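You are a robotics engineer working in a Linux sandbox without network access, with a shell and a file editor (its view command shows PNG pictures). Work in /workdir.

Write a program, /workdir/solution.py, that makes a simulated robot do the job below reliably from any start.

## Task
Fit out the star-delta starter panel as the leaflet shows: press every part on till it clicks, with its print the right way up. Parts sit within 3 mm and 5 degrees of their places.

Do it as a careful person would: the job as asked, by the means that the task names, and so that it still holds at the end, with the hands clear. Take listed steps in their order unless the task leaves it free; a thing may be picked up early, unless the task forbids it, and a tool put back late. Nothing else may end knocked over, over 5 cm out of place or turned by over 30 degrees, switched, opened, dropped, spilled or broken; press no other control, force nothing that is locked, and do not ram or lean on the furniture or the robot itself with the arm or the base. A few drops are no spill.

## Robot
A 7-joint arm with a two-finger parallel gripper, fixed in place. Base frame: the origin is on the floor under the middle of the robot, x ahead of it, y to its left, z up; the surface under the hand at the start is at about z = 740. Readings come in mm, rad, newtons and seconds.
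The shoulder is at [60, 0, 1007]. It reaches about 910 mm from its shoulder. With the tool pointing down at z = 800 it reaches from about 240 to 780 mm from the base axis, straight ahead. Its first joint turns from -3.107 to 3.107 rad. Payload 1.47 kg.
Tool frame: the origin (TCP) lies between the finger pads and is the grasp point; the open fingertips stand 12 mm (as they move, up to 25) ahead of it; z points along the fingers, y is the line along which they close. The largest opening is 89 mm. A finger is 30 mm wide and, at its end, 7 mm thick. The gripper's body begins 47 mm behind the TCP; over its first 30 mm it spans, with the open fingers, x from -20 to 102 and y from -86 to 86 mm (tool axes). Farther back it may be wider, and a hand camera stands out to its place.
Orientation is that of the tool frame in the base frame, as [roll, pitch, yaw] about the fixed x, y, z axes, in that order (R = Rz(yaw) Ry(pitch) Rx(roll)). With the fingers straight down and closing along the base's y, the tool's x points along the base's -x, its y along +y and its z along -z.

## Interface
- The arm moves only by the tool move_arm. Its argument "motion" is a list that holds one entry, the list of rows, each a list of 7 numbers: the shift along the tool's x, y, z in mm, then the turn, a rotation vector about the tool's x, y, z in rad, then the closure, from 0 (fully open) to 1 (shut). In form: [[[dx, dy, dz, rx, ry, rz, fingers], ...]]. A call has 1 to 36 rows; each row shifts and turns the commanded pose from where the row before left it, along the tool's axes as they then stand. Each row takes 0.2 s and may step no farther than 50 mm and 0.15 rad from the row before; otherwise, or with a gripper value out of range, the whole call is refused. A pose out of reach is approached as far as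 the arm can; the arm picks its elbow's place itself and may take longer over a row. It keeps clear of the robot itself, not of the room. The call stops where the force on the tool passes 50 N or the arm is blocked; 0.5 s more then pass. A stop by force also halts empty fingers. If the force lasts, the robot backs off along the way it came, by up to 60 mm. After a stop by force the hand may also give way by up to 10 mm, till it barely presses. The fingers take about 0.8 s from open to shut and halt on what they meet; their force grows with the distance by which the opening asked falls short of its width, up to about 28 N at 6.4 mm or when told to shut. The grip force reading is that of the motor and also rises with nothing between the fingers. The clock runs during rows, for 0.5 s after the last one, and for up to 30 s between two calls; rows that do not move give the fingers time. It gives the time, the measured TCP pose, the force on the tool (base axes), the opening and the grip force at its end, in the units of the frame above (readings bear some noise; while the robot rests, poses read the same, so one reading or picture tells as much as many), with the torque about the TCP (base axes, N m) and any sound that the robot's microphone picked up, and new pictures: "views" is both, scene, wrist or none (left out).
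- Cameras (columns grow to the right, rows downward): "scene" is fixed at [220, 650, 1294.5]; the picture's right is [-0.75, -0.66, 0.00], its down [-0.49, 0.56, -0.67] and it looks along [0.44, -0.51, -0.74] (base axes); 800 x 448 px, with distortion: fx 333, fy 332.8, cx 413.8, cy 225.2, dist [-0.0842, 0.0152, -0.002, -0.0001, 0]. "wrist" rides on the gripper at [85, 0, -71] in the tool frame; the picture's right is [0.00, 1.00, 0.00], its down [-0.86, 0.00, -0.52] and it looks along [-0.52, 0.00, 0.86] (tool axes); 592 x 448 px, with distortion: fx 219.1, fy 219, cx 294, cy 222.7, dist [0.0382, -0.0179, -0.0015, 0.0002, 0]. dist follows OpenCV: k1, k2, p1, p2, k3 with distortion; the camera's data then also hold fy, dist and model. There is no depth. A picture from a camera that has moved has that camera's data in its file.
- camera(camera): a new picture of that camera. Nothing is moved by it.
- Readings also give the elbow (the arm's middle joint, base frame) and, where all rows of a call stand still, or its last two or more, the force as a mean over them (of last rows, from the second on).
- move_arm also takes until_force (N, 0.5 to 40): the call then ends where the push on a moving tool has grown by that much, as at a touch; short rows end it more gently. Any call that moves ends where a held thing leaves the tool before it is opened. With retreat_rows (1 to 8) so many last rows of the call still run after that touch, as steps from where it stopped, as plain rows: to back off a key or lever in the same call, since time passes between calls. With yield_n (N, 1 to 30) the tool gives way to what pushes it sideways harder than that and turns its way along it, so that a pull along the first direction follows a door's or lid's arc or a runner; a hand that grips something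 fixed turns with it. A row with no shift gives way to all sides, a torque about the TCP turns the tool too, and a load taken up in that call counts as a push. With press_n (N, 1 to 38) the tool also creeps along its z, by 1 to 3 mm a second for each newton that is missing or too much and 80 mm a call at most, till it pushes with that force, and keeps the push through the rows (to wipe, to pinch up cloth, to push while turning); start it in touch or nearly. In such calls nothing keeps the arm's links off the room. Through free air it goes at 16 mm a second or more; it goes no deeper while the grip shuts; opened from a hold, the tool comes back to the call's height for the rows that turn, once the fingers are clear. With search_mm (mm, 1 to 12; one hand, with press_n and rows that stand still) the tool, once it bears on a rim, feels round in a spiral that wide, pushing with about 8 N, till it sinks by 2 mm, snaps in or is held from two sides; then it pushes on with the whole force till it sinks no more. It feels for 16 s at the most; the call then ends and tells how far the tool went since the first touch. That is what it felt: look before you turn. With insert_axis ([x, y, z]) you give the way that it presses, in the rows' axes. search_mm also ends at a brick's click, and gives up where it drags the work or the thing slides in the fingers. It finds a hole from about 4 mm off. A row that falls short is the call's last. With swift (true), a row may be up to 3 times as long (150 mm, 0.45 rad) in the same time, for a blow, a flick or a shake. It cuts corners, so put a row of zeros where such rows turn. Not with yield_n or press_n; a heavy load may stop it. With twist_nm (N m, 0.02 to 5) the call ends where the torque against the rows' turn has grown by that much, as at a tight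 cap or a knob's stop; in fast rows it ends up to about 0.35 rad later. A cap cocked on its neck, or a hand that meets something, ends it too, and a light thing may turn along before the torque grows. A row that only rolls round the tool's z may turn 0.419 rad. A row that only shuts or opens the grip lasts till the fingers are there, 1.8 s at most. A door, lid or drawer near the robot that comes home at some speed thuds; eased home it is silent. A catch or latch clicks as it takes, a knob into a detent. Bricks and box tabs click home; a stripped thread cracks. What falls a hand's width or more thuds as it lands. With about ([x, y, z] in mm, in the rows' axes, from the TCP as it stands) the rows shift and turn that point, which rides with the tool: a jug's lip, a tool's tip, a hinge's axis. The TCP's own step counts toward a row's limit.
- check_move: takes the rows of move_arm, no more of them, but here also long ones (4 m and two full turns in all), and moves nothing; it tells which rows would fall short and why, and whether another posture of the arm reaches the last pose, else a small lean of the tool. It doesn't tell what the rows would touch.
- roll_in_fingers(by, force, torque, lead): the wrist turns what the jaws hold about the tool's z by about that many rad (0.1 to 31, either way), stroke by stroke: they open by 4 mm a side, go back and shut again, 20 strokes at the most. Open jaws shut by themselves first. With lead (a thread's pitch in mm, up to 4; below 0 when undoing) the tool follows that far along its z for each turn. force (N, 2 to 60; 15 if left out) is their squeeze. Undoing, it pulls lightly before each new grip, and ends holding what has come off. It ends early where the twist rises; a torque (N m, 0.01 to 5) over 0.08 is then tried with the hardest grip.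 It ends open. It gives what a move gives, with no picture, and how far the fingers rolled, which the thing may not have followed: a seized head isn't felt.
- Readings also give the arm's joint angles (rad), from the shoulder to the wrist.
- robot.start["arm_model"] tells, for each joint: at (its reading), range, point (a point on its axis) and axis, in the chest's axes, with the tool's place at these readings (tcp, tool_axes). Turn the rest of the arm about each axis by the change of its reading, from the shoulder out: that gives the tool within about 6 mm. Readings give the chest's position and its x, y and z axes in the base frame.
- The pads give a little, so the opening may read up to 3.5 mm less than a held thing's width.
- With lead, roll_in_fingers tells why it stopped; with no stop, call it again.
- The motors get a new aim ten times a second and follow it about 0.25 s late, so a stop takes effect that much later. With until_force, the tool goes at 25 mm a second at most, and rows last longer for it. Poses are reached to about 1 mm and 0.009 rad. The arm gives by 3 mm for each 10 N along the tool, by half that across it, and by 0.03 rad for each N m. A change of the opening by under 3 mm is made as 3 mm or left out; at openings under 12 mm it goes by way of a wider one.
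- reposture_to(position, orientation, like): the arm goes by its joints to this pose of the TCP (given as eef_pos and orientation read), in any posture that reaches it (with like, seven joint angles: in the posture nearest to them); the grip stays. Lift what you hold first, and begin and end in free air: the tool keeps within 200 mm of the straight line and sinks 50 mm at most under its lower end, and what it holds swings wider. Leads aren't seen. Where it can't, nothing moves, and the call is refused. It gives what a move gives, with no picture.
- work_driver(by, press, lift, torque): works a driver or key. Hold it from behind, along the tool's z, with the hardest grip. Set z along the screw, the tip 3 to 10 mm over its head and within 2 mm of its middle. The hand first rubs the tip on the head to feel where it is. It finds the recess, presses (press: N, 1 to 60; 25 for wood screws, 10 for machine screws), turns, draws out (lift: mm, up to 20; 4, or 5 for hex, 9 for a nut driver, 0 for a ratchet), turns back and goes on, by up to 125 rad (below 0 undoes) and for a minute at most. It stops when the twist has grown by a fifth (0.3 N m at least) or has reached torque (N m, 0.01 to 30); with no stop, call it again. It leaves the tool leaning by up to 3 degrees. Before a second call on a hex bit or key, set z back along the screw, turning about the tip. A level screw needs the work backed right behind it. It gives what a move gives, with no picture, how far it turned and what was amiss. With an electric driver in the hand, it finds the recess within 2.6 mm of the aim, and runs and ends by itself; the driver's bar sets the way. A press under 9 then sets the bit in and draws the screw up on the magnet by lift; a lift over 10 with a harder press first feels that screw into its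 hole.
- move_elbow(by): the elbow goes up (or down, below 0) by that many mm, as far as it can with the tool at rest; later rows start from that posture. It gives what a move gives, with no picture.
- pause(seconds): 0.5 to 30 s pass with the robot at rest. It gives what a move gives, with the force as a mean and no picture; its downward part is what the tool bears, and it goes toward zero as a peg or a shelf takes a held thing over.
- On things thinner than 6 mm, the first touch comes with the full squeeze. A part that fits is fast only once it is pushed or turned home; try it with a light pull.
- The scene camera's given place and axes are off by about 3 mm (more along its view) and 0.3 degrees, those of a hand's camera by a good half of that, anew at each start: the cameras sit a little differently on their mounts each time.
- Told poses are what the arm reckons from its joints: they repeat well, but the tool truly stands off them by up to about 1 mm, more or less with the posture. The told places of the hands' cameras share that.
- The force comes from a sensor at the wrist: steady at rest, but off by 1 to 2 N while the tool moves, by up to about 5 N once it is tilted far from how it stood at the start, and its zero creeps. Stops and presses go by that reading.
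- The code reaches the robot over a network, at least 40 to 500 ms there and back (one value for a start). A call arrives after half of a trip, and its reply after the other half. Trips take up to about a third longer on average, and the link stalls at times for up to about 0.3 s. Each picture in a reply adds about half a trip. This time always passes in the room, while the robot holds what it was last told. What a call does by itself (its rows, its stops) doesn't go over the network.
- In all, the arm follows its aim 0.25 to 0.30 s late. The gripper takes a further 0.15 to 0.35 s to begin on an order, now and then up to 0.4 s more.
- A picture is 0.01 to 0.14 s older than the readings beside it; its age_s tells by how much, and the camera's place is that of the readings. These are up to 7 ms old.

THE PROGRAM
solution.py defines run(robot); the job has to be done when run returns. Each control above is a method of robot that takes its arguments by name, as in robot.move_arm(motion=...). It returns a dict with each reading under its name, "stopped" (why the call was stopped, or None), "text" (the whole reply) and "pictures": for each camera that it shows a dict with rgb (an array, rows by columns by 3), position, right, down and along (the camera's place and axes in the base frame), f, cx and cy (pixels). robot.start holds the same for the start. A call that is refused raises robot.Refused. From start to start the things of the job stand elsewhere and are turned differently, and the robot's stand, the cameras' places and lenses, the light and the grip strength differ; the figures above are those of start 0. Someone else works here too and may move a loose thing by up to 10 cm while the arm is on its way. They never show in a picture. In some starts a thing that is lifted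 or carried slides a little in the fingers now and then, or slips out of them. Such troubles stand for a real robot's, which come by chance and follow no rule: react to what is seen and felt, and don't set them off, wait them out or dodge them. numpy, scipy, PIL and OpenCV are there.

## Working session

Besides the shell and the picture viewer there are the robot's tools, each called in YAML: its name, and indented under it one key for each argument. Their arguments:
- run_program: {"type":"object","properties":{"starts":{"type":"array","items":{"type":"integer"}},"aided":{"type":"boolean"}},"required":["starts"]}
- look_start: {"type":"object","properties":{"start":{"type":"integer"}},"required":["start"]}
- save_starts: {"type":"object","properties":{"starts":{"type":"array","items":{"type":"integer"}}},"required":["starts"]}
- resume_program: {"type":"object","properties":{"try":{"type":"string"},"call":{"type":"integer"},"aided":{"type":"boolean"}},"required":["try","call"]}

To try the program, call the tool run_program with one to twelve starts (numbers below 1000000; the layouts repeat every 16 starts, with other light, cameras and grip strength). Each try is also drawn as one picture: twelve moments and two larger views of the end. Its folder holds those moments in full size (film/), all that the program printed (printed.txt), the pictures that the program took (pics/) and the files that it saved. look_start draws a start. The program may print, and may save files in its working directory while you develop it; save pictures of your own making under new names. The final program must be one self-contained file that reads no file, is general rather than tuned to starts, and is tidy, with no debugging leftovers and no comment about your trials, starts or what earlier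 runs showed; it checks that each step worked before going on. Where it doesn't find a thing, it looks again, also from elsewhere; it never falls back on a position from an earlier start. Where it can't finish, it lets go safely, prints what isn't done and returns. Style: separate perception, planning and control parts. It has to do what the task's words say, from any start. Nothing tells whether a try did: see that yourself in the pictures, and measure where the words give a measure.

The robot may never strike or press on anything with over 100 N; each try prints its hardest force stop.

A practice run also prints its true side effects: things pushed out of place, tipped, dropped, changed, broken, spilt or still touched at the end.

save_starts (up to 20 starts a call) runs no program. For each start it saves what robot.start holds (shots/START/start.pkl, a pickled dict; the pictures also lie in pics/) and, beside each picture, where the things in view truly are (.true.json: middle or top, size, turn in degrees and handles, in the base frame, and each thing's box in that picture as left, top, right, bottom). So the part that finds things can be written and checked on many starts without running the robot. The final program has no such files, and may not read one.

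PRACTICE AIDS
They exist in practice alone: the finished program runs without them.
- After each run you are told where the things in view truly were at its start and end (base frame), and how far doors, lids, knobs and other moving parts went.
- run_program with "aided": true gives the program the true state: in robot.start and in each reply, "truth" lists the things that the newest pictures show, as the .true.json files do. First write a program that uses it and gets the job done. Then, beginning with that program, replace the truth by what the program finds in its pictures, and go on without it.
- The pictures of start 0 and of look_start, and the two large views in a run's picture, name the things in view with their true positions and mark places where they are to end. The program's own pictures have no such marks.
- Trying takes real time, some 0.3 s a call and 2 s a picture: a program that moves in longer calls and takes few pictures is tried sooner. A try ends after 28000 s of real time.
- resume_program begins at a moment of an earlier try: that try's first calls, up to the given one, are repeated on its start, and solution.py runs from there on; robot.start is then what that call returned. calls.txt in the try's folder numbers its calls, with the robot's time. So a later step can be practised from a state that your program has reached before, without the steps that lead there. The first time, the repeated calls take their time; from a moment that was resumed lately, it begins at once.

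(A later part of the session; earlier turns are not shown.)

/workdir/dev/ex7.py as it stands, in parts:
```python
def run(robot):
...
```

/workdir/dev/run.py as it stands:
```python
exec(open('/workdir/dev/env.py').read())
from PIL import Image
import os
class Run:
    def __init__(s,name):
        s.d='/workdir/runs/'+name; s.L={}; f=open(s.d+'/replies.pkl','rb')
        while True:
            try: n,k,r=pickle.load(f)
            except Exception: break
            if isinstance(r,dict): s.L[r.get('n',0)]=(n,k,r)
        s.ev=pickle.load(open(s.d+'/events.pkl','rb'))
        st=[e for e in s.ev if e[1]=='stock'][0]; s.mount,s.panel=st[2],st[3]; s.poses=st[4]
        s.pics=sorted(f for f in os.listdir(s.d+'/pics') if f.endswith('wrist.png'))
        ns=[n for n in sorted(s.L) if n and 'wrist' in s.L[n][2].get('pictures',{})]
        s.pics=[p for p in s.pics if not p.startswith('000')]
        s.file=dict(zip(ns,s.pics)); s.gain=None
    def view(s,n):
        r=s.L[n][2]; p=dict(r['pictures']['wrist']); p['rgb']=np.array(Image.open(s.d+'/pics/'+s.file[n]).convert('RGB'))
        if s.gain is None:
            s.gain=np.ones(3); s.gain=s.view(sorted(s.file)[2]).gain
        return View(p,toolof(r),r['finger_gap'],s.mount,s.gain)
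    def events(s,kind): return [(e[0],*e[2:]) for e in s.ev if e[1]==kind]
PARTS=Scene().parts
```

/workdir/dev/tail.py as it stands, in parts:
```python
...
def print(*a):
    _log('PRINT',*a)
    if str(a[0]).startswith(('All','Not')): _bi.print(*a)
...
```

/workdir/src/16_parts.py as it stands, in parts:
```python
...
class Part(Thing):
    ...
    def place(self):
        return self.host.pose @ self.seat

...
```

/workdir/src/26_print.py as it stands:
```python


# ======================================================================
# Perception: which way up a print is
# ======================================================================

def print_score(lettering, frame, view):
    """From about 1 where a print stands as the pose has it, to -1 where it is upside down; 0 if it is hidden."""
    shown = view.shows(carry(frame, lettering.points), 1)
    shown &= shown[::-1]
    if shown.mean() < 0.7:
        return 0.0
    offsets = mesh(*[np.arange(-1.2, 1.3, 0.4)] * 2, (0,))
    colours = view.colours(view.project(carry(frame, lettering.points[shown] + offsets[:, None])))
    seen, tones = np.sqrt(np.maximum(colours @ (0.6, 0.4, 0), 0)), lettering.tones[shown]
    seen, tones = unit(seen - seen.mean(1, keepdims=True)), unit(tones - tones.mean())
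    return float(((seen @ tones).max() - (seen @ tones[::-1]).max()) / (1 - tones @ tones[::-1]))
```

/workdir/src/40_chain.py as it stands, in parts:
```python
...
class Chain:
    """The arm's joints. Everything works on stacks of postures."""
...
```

```bash
cd /workdir
cat > dev/i12.py <<'E'
exec(open('/workdir/dev/run.py').read())
for name in sys.argv[1:]:
  R=Run(name); ch=Chain(R.L[0][2])
  for n in sorted(R.L)[1:]:
    c,k,r=R.L[n]
    if c!='move_arm':
        a=np.array(R.L[n-1][2]['joint angles']); b=np.array(r['joint angles']); T=ch.place(np.linspace(a,b,15))[0]; d=T[:,:3,3]-T[0,:3,3]
        print(n,a,b-a,'dev %.0f sink %.0f'%(np.linalg.norm(d,axis=1).max(),-d[:,2].min()),'z %.0f'%T[0,2,3],'%.1fs'%(r['time_s']-R.L[n-1][2]['time_s']))
E
python dev/i12.py 009_start0 | cut -c1-150 | head -50
```

```text
4 [ 1.15 -0.32 -0.54  2.11 -0.17  1.31  0.15] [-0.6   0.06  0.52 -0.    0.16 -0.01 -0.15] dev 5 sink -0 z 1040 1.7s
8 [ 0.02 -0.31 -0.47  2.11 -0.14  1.31  0.13] [-0.54  0.04  0.47  0.    0.14 -0.01 -0.13] dev 4 sink -0 z 1040 1.7s
12 [-0.98 -0.31 -0.51  2.11 -0.15  1.32  0.14] [-0.54  0.04  0.47  0.    0.14 -0.02 -0.13] dev 5 sink -0 z 1039 1.6s
18 [-0.55 -0.07  0.54  2.08  0.06  0.63 -0.04] [ 0.5   0.01 -0.49  0.   -0.06 -0.    0.04] dev 2 sink 0 z 1040 1.7s
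22 [ 0.47 -0.07  0.56  2.08  0.07  0.63 -0.04] [ 0.51  0.01 -0.5   0.   -0.06  0.    0.04] dev 2 sink 1 z 1041 1.6s
25 [ 1.21 -0.06  0.36  2.09  0.03  0.63 -0.02] [ 0.33  0.   -0.33 -0.   -0.03  0.    0.03] dev 1 sink -0 z 1039 1.5s
29 [ 0.57 -0.24 -0.56  2.43 -0.16  0.93  1.7 ] [-0.59  0.04  0.57  0.    0.16 -0.01 -0.13] dev 4 sink -0 z 909 1.8s
32 [ 0.41 -0.57 -0.46  2.68 -0.29  0.99 -1.4 ] [-0.46  0.06  0.45 -0.    0.28 -0.02 -0.22] dev 5 sink -0 z 909 1.5s
52 [-0.72 -0.06  0.7   2.37  0.06  0.81  1.51] [ 0.62  0.02 -0.62  0.   -0.05 -0.    0.03] dev 1 sink 1 z 876 1.9s
79 [-0.57 -0.04  0.48  2.37  0.03  0.82 -1.68] [ 0.45  0.01 -0.45 -0.   -0.03  0.    0.02] dev 1 sink -0 z 876 1.5s
91 [ 0.66  0.47  0.36  1.88 -0.61  1.44 -0.45] [ 0.37 -0.07 -0.42  0.02  0.16 -0.05 -0.14] dev 19 sink -0 z 835 1.4s
109 [ 0.72 -0.05 -0.85  2.36 -0.05  0.81  1.48] [-0.68  0.01  0.68 -0.    0.04  0.   -0.03] dev 3 sink -0 z 875 2.0s
125 [-0.02  0.7  -0.43  1.61  0.35  0.91  0.98] [-0.34 -0.06  0.42 -0.01 -0.34 -0.01  0.21] dev 8 sink 4 z 802 1.7s
138 [-1.1   1.19  0.84  1.26  0.28  1.14 -1.93] [ 0.31 -0.17 -0.54 -0.04  0.52  0.17 -0.23] dev 19 sink 16 z 813 1.9s
146 [ 0.06  0.74 -0.48  1.29  0.35  1.19  1.53] [-0.3  -0.05  0.45 -0.01 -0.33 -0.02  0.18] dev 7 sink 7 z 882 1.5s
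153 [-0.56 -0.02  0.38  2.36  0.02  0.81 -1.77] [ 0.   -0.    0.   -0.    0.    0.01  0.  ] dev 2 sink -0 z 874 1.5s
164 [ 0.53  0.47  0.81  2.06 -1.36  0.99 -1.03] [ 0.89 -0.15 -1.    0.03  0.34 -0.3  -0.15] dev 25 sink 23 z 846 2.2s
171 [ 1.76  1.01 -0.63  1.26 -0.23  1.44  2.13] [-0.28 -0.09  0.46 -0.04 -0.34  0.11  0.18] dev 9 sink 8 z 824 1.5s
184 [ 0.45 -0.02 -0.4   2.39 -0.02  0.77  1.63] [ 0.    0.01  0.   -0.    0.   -0.   -0.  ] dev 2 sink 2 z 864 1.5s
194 [ 0.06 -0.32 -0.39  2.72 -0.64  1.11  2.51] [-0.37 -0.    0.38  0.01  0.11 -0.04 -0.09] dev 6 sink -0 z 851 1.5s
201 [ 0.3  -0.31 -1.49  2.64  0.41  0.56 -1.92] [-1.36  0.29  1.39 -0.05  0.42  0.18 -0.31] dev 34 sink 1 z 817 2.9s
220 [-1.35 -0.21  0.46  2.55  0.13  0.79  1.76] [ 0.46  0.02 -0.46  0.   -0.13 -0.01  0.1 ] dev 2 sink 1 z 870 1.6s
313 [ 1.13 -0.14 -0.35  2.19  0.05  1.07 -1.35] [-0.31  0.01  0.3   0.    0.05  0.   -0.04] dev 1 sink 0 z 970 1.6s
332 [ 0.91  0.65  0.06  1.74 -1.19  0.19  1.33] [ 0.4  -0.02 -0.42  0.11  0.76 -0.15 -0.55] dev 17 sink 4 z 835 1.8s
345 [ 1.27  0.15 -0.43  2.06  0.08  0.94  0.4 ] [-0.42 -0.01  0.43  0.   -0.08 -0.    0.07] dev 2 sink 2 z 903 1.5s
362 [-0.09 -0.05 -0.53  2.33 -0.03  0.85  0.8 ] [-0.5  -0.02  0.5  -0.02  0.03  0.05 -0.02] dev 15 sink -0 z 888 1.6s
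369 [-0.28 -0.56  0.42  2.74  0.27  0.94  1.48] [ 0.42  0.04 -0.42  0.01 -0.28 -0.03  0.22] dev 4 sink -0 z 894 1.5s
380 [-0.18  0.23 -0.35  2.01  0.09  0.92  0.66] [-0.31 -0.03  0.33 -0.01 -0.09  0.02  0.06] dev 10 sink -0 z 885 1.4s
417 [-1.53  1.39  1.22  1.57 -0.23  1.09 -1.71] [ 0.64 -0.55 -0.97 -0.05  1.06  0.23 -0.6 ] dev 76 sink 54 z 809 2.3s
446 [-0.26  0.01 -0.37  2.43  0.04  0.82  0.13] [0. 0. 0. 0. 0. 0. 0.] dev 0 sink -0 z 834 1.4s
455 [-0.24 -0.16 -0.37  2.52 -0.09  0.77  0.1 ] [-0.36  0.02  0.36 -0.01  0.08  0.01 -0.07] dev 1 sink 0 z 867 1.5s
511 [ 0.04  0.94  0.78  1.47  0.32  0.99 -1.81] [ 0.36 -0.15 -0.53 -0.03  0.46  0.16 -0.23] dev 18 sink 16 z 856 1.6s
524 [ 1.09  0.28 -0.36  1.98  0.12  0.9   0.67] [-0.32 -0.02  0.35  0.   -0.12 -0.01  0.08] dev 2 sink 2 z 877 1.5s
540 [ 0.61 -0.31  0.53  2.81 -0.43  1.3  -0.51] [ 0.48  0.01 -0.49 -0.03 -0.09  0.1   0.09] dev 12 sink -0 z 855 1.6s
547 [ 0.8   0.21  0.25  2.35 -1.11  0.85  2.3 ] [ 0.36 -0.   -0.37  0.    0.07 -0.05 -0.04] dev 1 sink 1 z 821 1.4s
580 [ 1.2  -0.28  0.33  2.13  0.09  1.27 -0.08] [ 0.37  0.01 -0.33 -0.02 -0.09  0.03  0.08] dev 11 sink -0 z 1029 1.5s
584 [ 1.08 -0.3  -0.48  2.1  -0.14  1.31  0.12] [-0.54  0.04  0.46  0.01  0.14 -0.01 -0.12] dev 4 sink 1 z 1041 1.7s
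588 [ 0.02 -0.3  -0.47  2.1  -0.14  1.31  0.13] [-0.54  0.04  0.47  0.    0.14 -0.01 -0.13] dev 4 sink 0 z 1040 1.7s
592 [-0.99 -0.31 -0.51  2.11 -0.15  1.31  0.14] [-0.53  0.04  0.46  0.    0.14 -0.01 -0.13] dev 4 sink 1 z 1040 1.6s
598 [-0.55 -0.07  0.54  2.09  0.07  0.63 -0.05] [ 0.51  0.02 -0.5  -0.   -0.06 -0.    0.04] dev 2 sink 1 z 1040 1.7s
602 [ 0.48 -0.07  0.55  2.08  0.07  0.63 -0.04] [ 0.41  0.01 -0.41  0.   -0.05 -0.01  0.03] dev 1 sink 1 z 1042 1.6s
605 [ 1.13 -0.07  0.44  2.08  0.04  0.63 -0.03] [ 0.5   0.01 -0.49 -0.   -0.05  0.    0.04] dev 1 sink -0 z 1039 1.5s
```

```bash
cd /workdir && ls -la . src dev runs && cat dev/build.sh
```

```text
.:
total 60
drwxr-xr-x 10 agent agent 4096 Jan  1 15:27 .
drwxr-xr-x 22 root  root  4096 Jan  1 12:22 ..
drwx------  3 agent agent 4096 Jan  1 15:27 .config
drwxr-xr-x  2 agent agent 4096 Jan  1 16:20 dev
drwxr-xr-x  2 agent agent 4096 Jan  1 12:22 pics
drwxr-xr-x 29 agent agent 4096 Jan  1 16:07 runs
drwxr-xr-x 18 agent agent 4096 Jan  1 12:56 shots
-rw-r--r--  1 agent agent 8826 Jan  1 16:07 solution.py
drwxr-xr-x  2 agent agent 4096 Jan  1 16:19 src
drwxr-xr-x  3 agent agent 4096 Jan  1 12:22 start0
drwxr-xr-x  2 agent agent 4096 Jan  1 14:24 v

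dev:
total 336
drwxr-xr-x  2 agent agent  4096 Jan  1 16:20 .
drwxr-xr-x 10 agent agent  4096 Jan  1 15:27 ..
-rw-r--r--  1 agent agent  1530 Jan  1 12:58 base.py
-rw-r--r--  1 agent agent   287 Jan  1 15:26 build.sh
-rw-r--r--  1 agent agent   783 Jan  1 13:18 c1.py
-rw-r--r--  1 agent agent  2666 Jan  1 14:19 c2.py
-rw-r--r--  1 agent agent  1940 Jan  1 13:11 cal0.py
-rw-r--r--  1 agent agent  1964 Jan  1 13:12 cal1.py
-rw-r--r--  1 agent agent  2046 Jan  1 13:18 d1.py
-rw-r--r--  1 agent agent  1984 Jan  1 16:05 d2.py
-rw-r--r--  1 agent agent   351 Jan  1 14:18 data.py
-rw-r--r--  1 agent agent   176 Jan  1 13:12 delta0.npy
-rw-r--r--  1 agent agent  4505 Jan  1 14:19 dims.py
-rw-r--r--  1 agent agent  1606 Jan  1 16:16 env.py
-rw-r--r--  1 agent agent   895 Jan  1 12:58 ex1.py
-rw-r--r--  1 agent agent   761 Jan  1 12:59 ex2.py
-rw-r--r--  1 agent agent  1465 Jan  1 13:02 ex3.py
-rw-r--r--  1 agent agent  1755 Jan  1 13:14 ex4.py
-rw-r--r--  1 agent agent  1969 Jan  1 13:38 ex5.py
-rw-r--r--  1 agent agent   423 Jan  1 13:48 ex6.py
-rw-r--r--  1 agent agent   656 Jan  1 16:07 ex7.py
-rw-r--r--  1 agent agent   943 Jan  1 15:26 fake.py
-rw-r--r--  1 agent agent 18620 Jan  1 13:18 fit0.pkl
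-rw-r--r--  1 agent agent 11306 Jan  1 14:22 fix.pkl
-rw-r--r--  1 agent agent  1489 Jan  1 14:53 h1.py
-rw-r--r--  1 agent agent   416 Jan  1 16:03 i1.py
-rw-r--r--  1 agent agent   671 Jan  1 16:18 i10.py
-rw-r--r--  1 agent agent   886 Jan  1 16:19 i11.py
-rw-r--r--  1 agent agent   460 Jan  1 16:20 i12.py
-rw-r--r--  1 agent agent   702 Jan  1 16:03 i2.py
-rw-r--r--  1 agent agent   644 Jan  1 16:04 i3.py
-rw-r--r--  1 agent agent   695 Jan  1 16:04 i4.py
-rw-r--r--  1 agent agent   574 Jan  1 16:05 i5.py
-rw-r--r--  1 agent agent   636 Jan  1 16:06 i6.py
-rw-r--r--  1 agent agent   768 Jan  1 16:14 i7.py
-rw-r--r--  1 agent agent  1197 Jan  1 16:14 i8.py
-rw-r--r--  1 agent agent  1476 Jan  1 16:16 i9.py
-rw-r--r--  1 agent agent  1396 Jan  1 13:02 kin0.py
-rw-r--r--  1 agent agent   694 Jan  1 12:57 ls_truth.py
-rw-r--r--  1 agent agent   527 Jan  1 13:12 m1.py
-rw-r--r--  1 agent agent   840 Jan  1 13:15 m2.py
-rw-r--r--  1 agent agent   760 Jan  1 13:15 m3.py
-rw-r--r--  1 agent agent   599 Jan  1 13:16 m4.py
-rw-r--r--  1 agent agent  1479 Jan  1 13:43 p1.py
-rw-r--r--  1 agent agent  2058 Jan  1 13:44 p2.py
-rw-r--r--  1 agent agent  1954 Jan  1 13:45 p3.py
-rw-r--r--  1 agent agent  2845 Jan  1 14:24 parts0.pkl
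-rw-r--r--  1 agent agent  3004 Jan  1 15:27 parts1.pkl
-rw-r--r--  1 agent agent  3004 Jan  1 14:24 parts10.pkl
-rw-r--r--  1 agent agent  3004 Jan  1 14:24 parts11.pkl
-rw-r--r--  1 agent agent  3004 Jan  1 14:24 parts12.pkl
-rw-r--r--  1 agent agent  3004 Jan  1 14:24 parts13.pkl
-rw-r--r--  1 agent agent  3004 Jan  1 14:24 parts14.pkl
-rw-r--r--  1 agent agent  3004 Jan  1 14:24 parts15.pkl
-rw-r--r--  1 agent agent  3004 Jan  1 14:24 parts2.pkl
-rw-r--r--  1 agent agent  3004 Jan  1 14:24 parts3.pkl
-rw-r--r--  1 agent agent  3004 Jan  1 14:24 parts4.pkl
-rw-r--r--  1 agent agent  3004 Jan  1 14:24 parts5.pkl
-rw-r--r--  1 agent agent  3004 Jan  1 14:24 parts6.pkl
-rw-r--r--  1 agent agent  3004 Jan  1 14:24 parts7.pkl
-rw-r--r--  1 agent agent  3004 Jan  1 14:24 parts8.pkl
-rw-r--r--  1 agent agent  3004 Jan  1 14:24 parts9.pkl
-rw-r--r--  1 agent agent  2559 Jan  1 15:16 pl1.py
-rw-r--r--  1 agent agent   934 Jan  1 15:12 pl2.py
-rw-r--r--  1 agent agent   548 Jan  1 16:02 presslog.py
-rw-r--r--  1 agent agent  1504 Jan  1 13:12 rect.py
-rw-r--r--  1 agent agent  1165 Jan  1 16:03 run.py
-rw-r--r--  1 agent agent  1702 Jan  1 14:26 st1.py
-rw-r--r--  1 agent agent   197 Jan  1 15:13 sub.py
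-rw-r--r--  1 agent agent   956 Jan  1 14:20 t1.py
-rw-r--r--  1 agent agent  1085 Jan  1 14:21 t2.py
-rw-r--r--  1 agent agent  1119 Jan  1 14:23 t3.py
-rw-r--r--  1 agent agent  1814 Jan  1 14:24 t4.py
-rw-r--r--  1 agent agent  4168 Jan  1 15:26 tail.py
-rw-r--r--  1 agent agent  1328 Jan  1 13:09 u.py
-rw-r--r--  1 agent agent  1196 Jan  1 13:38 xcommon.py

runs:
total 116
drwxr-xr-x 29 agent agent 4096 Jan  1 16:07 .
drwxr-xr-x 10 agent agent 4096 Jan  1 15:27 ..
drwxr-xr-x  4 agent agent 4096 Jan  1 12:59 002_start0
drwxr-xr-x  4 agent agent 4096 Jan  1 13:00 003_start0
drwxr-xr-x  4 agent agent 4096 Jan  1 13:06 004_start0
drwxr-xr-x  4 agent agent 4096 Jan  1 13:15 005_start0
drwxr-xr-x  4 agent agent 4096 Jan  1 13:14 005_start1
drwxr-xr-x  4 agent agent 4096 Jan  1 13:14 005_start2
drwxr-xr-x  4 agent agent 4096 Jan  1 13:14 005_start3
drwxr-xr-x  4 agent agent 4096 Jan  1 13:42 006_start0
drwxr-xr-x  4 agent agent 4096 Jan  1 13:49 007_start0
drwxr-xr-x  4 agent agent 4096 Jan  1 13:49 007_start1
drwxr-xr-x  4 agent agent 4096 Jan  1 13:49 007_start2
drwxr-xr-x  4 agent agent 4096 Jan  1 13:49 007_start3
drwxr-xr-x  4 agent agent 4096 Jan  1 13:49 007_start4
drwxr-xr-x  4 agent agent 4096 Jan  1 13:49 007_start5
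drwxr-xr-x  4 agent agent 4096 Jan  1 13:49 007_start6
drwxr-xr-x  4 agent agent 4096 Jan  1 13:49 007_start7
drwxr-xr-x  4 agent agent 4096 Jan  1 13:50 008_start10
drwxr-xr-x  4 agent agent 4096 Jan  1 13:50 008_start11
drwxr-xr-x  4 agent agent 4096 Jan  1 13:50 008_start12
drwxr-xr-x  4 agent agent 4096 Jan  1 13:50 008_start13
drwxr-xr-x  4 agent agent 4096 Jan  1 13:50 008_start14
drwxr-xr-x  4 agent agent 4096 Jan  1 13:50 008_start15
drwxr-xr-x  4 agent agent 4096 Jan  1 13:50 008_start8
drwxr-xr-x  4 agent agent 4096 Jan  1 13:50 008_start9
drwxr-xr-x  4 agent agent 4096 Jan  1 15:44 009_start0
drwxr-xr-x  4 agent agent 4096 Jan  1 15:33 009_start5
drwxr-xr-x  3 agent agent 4096 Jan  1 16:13 010_start0

src:
total 136
drwxr-xr-x  2 agent agent  4096 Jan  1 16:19 .
drwxr-xr-x 10 agent agent  4096 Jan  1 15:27 ..
-rw-r--r--  1 agent agent  3755 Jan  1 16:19 00_head.py
-rw-r--r--  1 agent agent  7195 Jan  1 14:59 10_shapes.py
-rw-r--r--  1 agent agent  3368 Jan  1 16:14 12_models.py
-rw-r--r--  1 agent agent  1370 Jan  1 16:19 13_lettering.py
-rw-r--r--  1 agent agent  1527 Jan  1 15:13 14_hand.py
-rw-r--r--  1 agent agent  4372 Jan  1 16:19 16_parts.py
-rw-r--r--  1 agent agent  9283 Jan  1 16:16 20_view.py
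-rw-r--r--  1 agent agent 10270 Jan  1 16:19 22_match.py
-rw-r--r--  1 agent agent  7511 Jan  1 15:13 24_scene.py
-rw-r--r--  1 agent agent   904 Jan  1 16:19 26_print.py
-rw-r--r--  1 agent agent  4889 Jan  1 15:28 28_state.py
-rw-r--r--  1 agent agent  3098 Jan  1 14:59 40_chain.py
-rw-r--r--  1 agent agent  3350 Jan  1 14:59 42_room.py
-rw-r--r--  1 agent agent  5070 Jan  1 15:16 44_grasps.py
-rw-r--r--  1 agent agent 12619 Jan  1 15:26 46_planner.py
-rw-r--r--  1 agent agent  1471 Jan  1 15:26 48_lookouts.py
-rw-r--r--  1 agent agent  2932 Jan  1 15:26 60_arm.py
-rw-r--r--  1 agent agent 10021 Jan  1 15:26 70_fitter.py
#!/bin/sh
# build.sh -> dev build (with logging tail); build.sh final -> clean file
cd /workdir
if [ "$1" = final ]; then cat src/*.py > solution.py; else cat src/*.py dev/tail.py > solution.py; fi
python -c "import ast;ast.parse(open('/workdir/solution.py').read())"; wc -l solution.py
```

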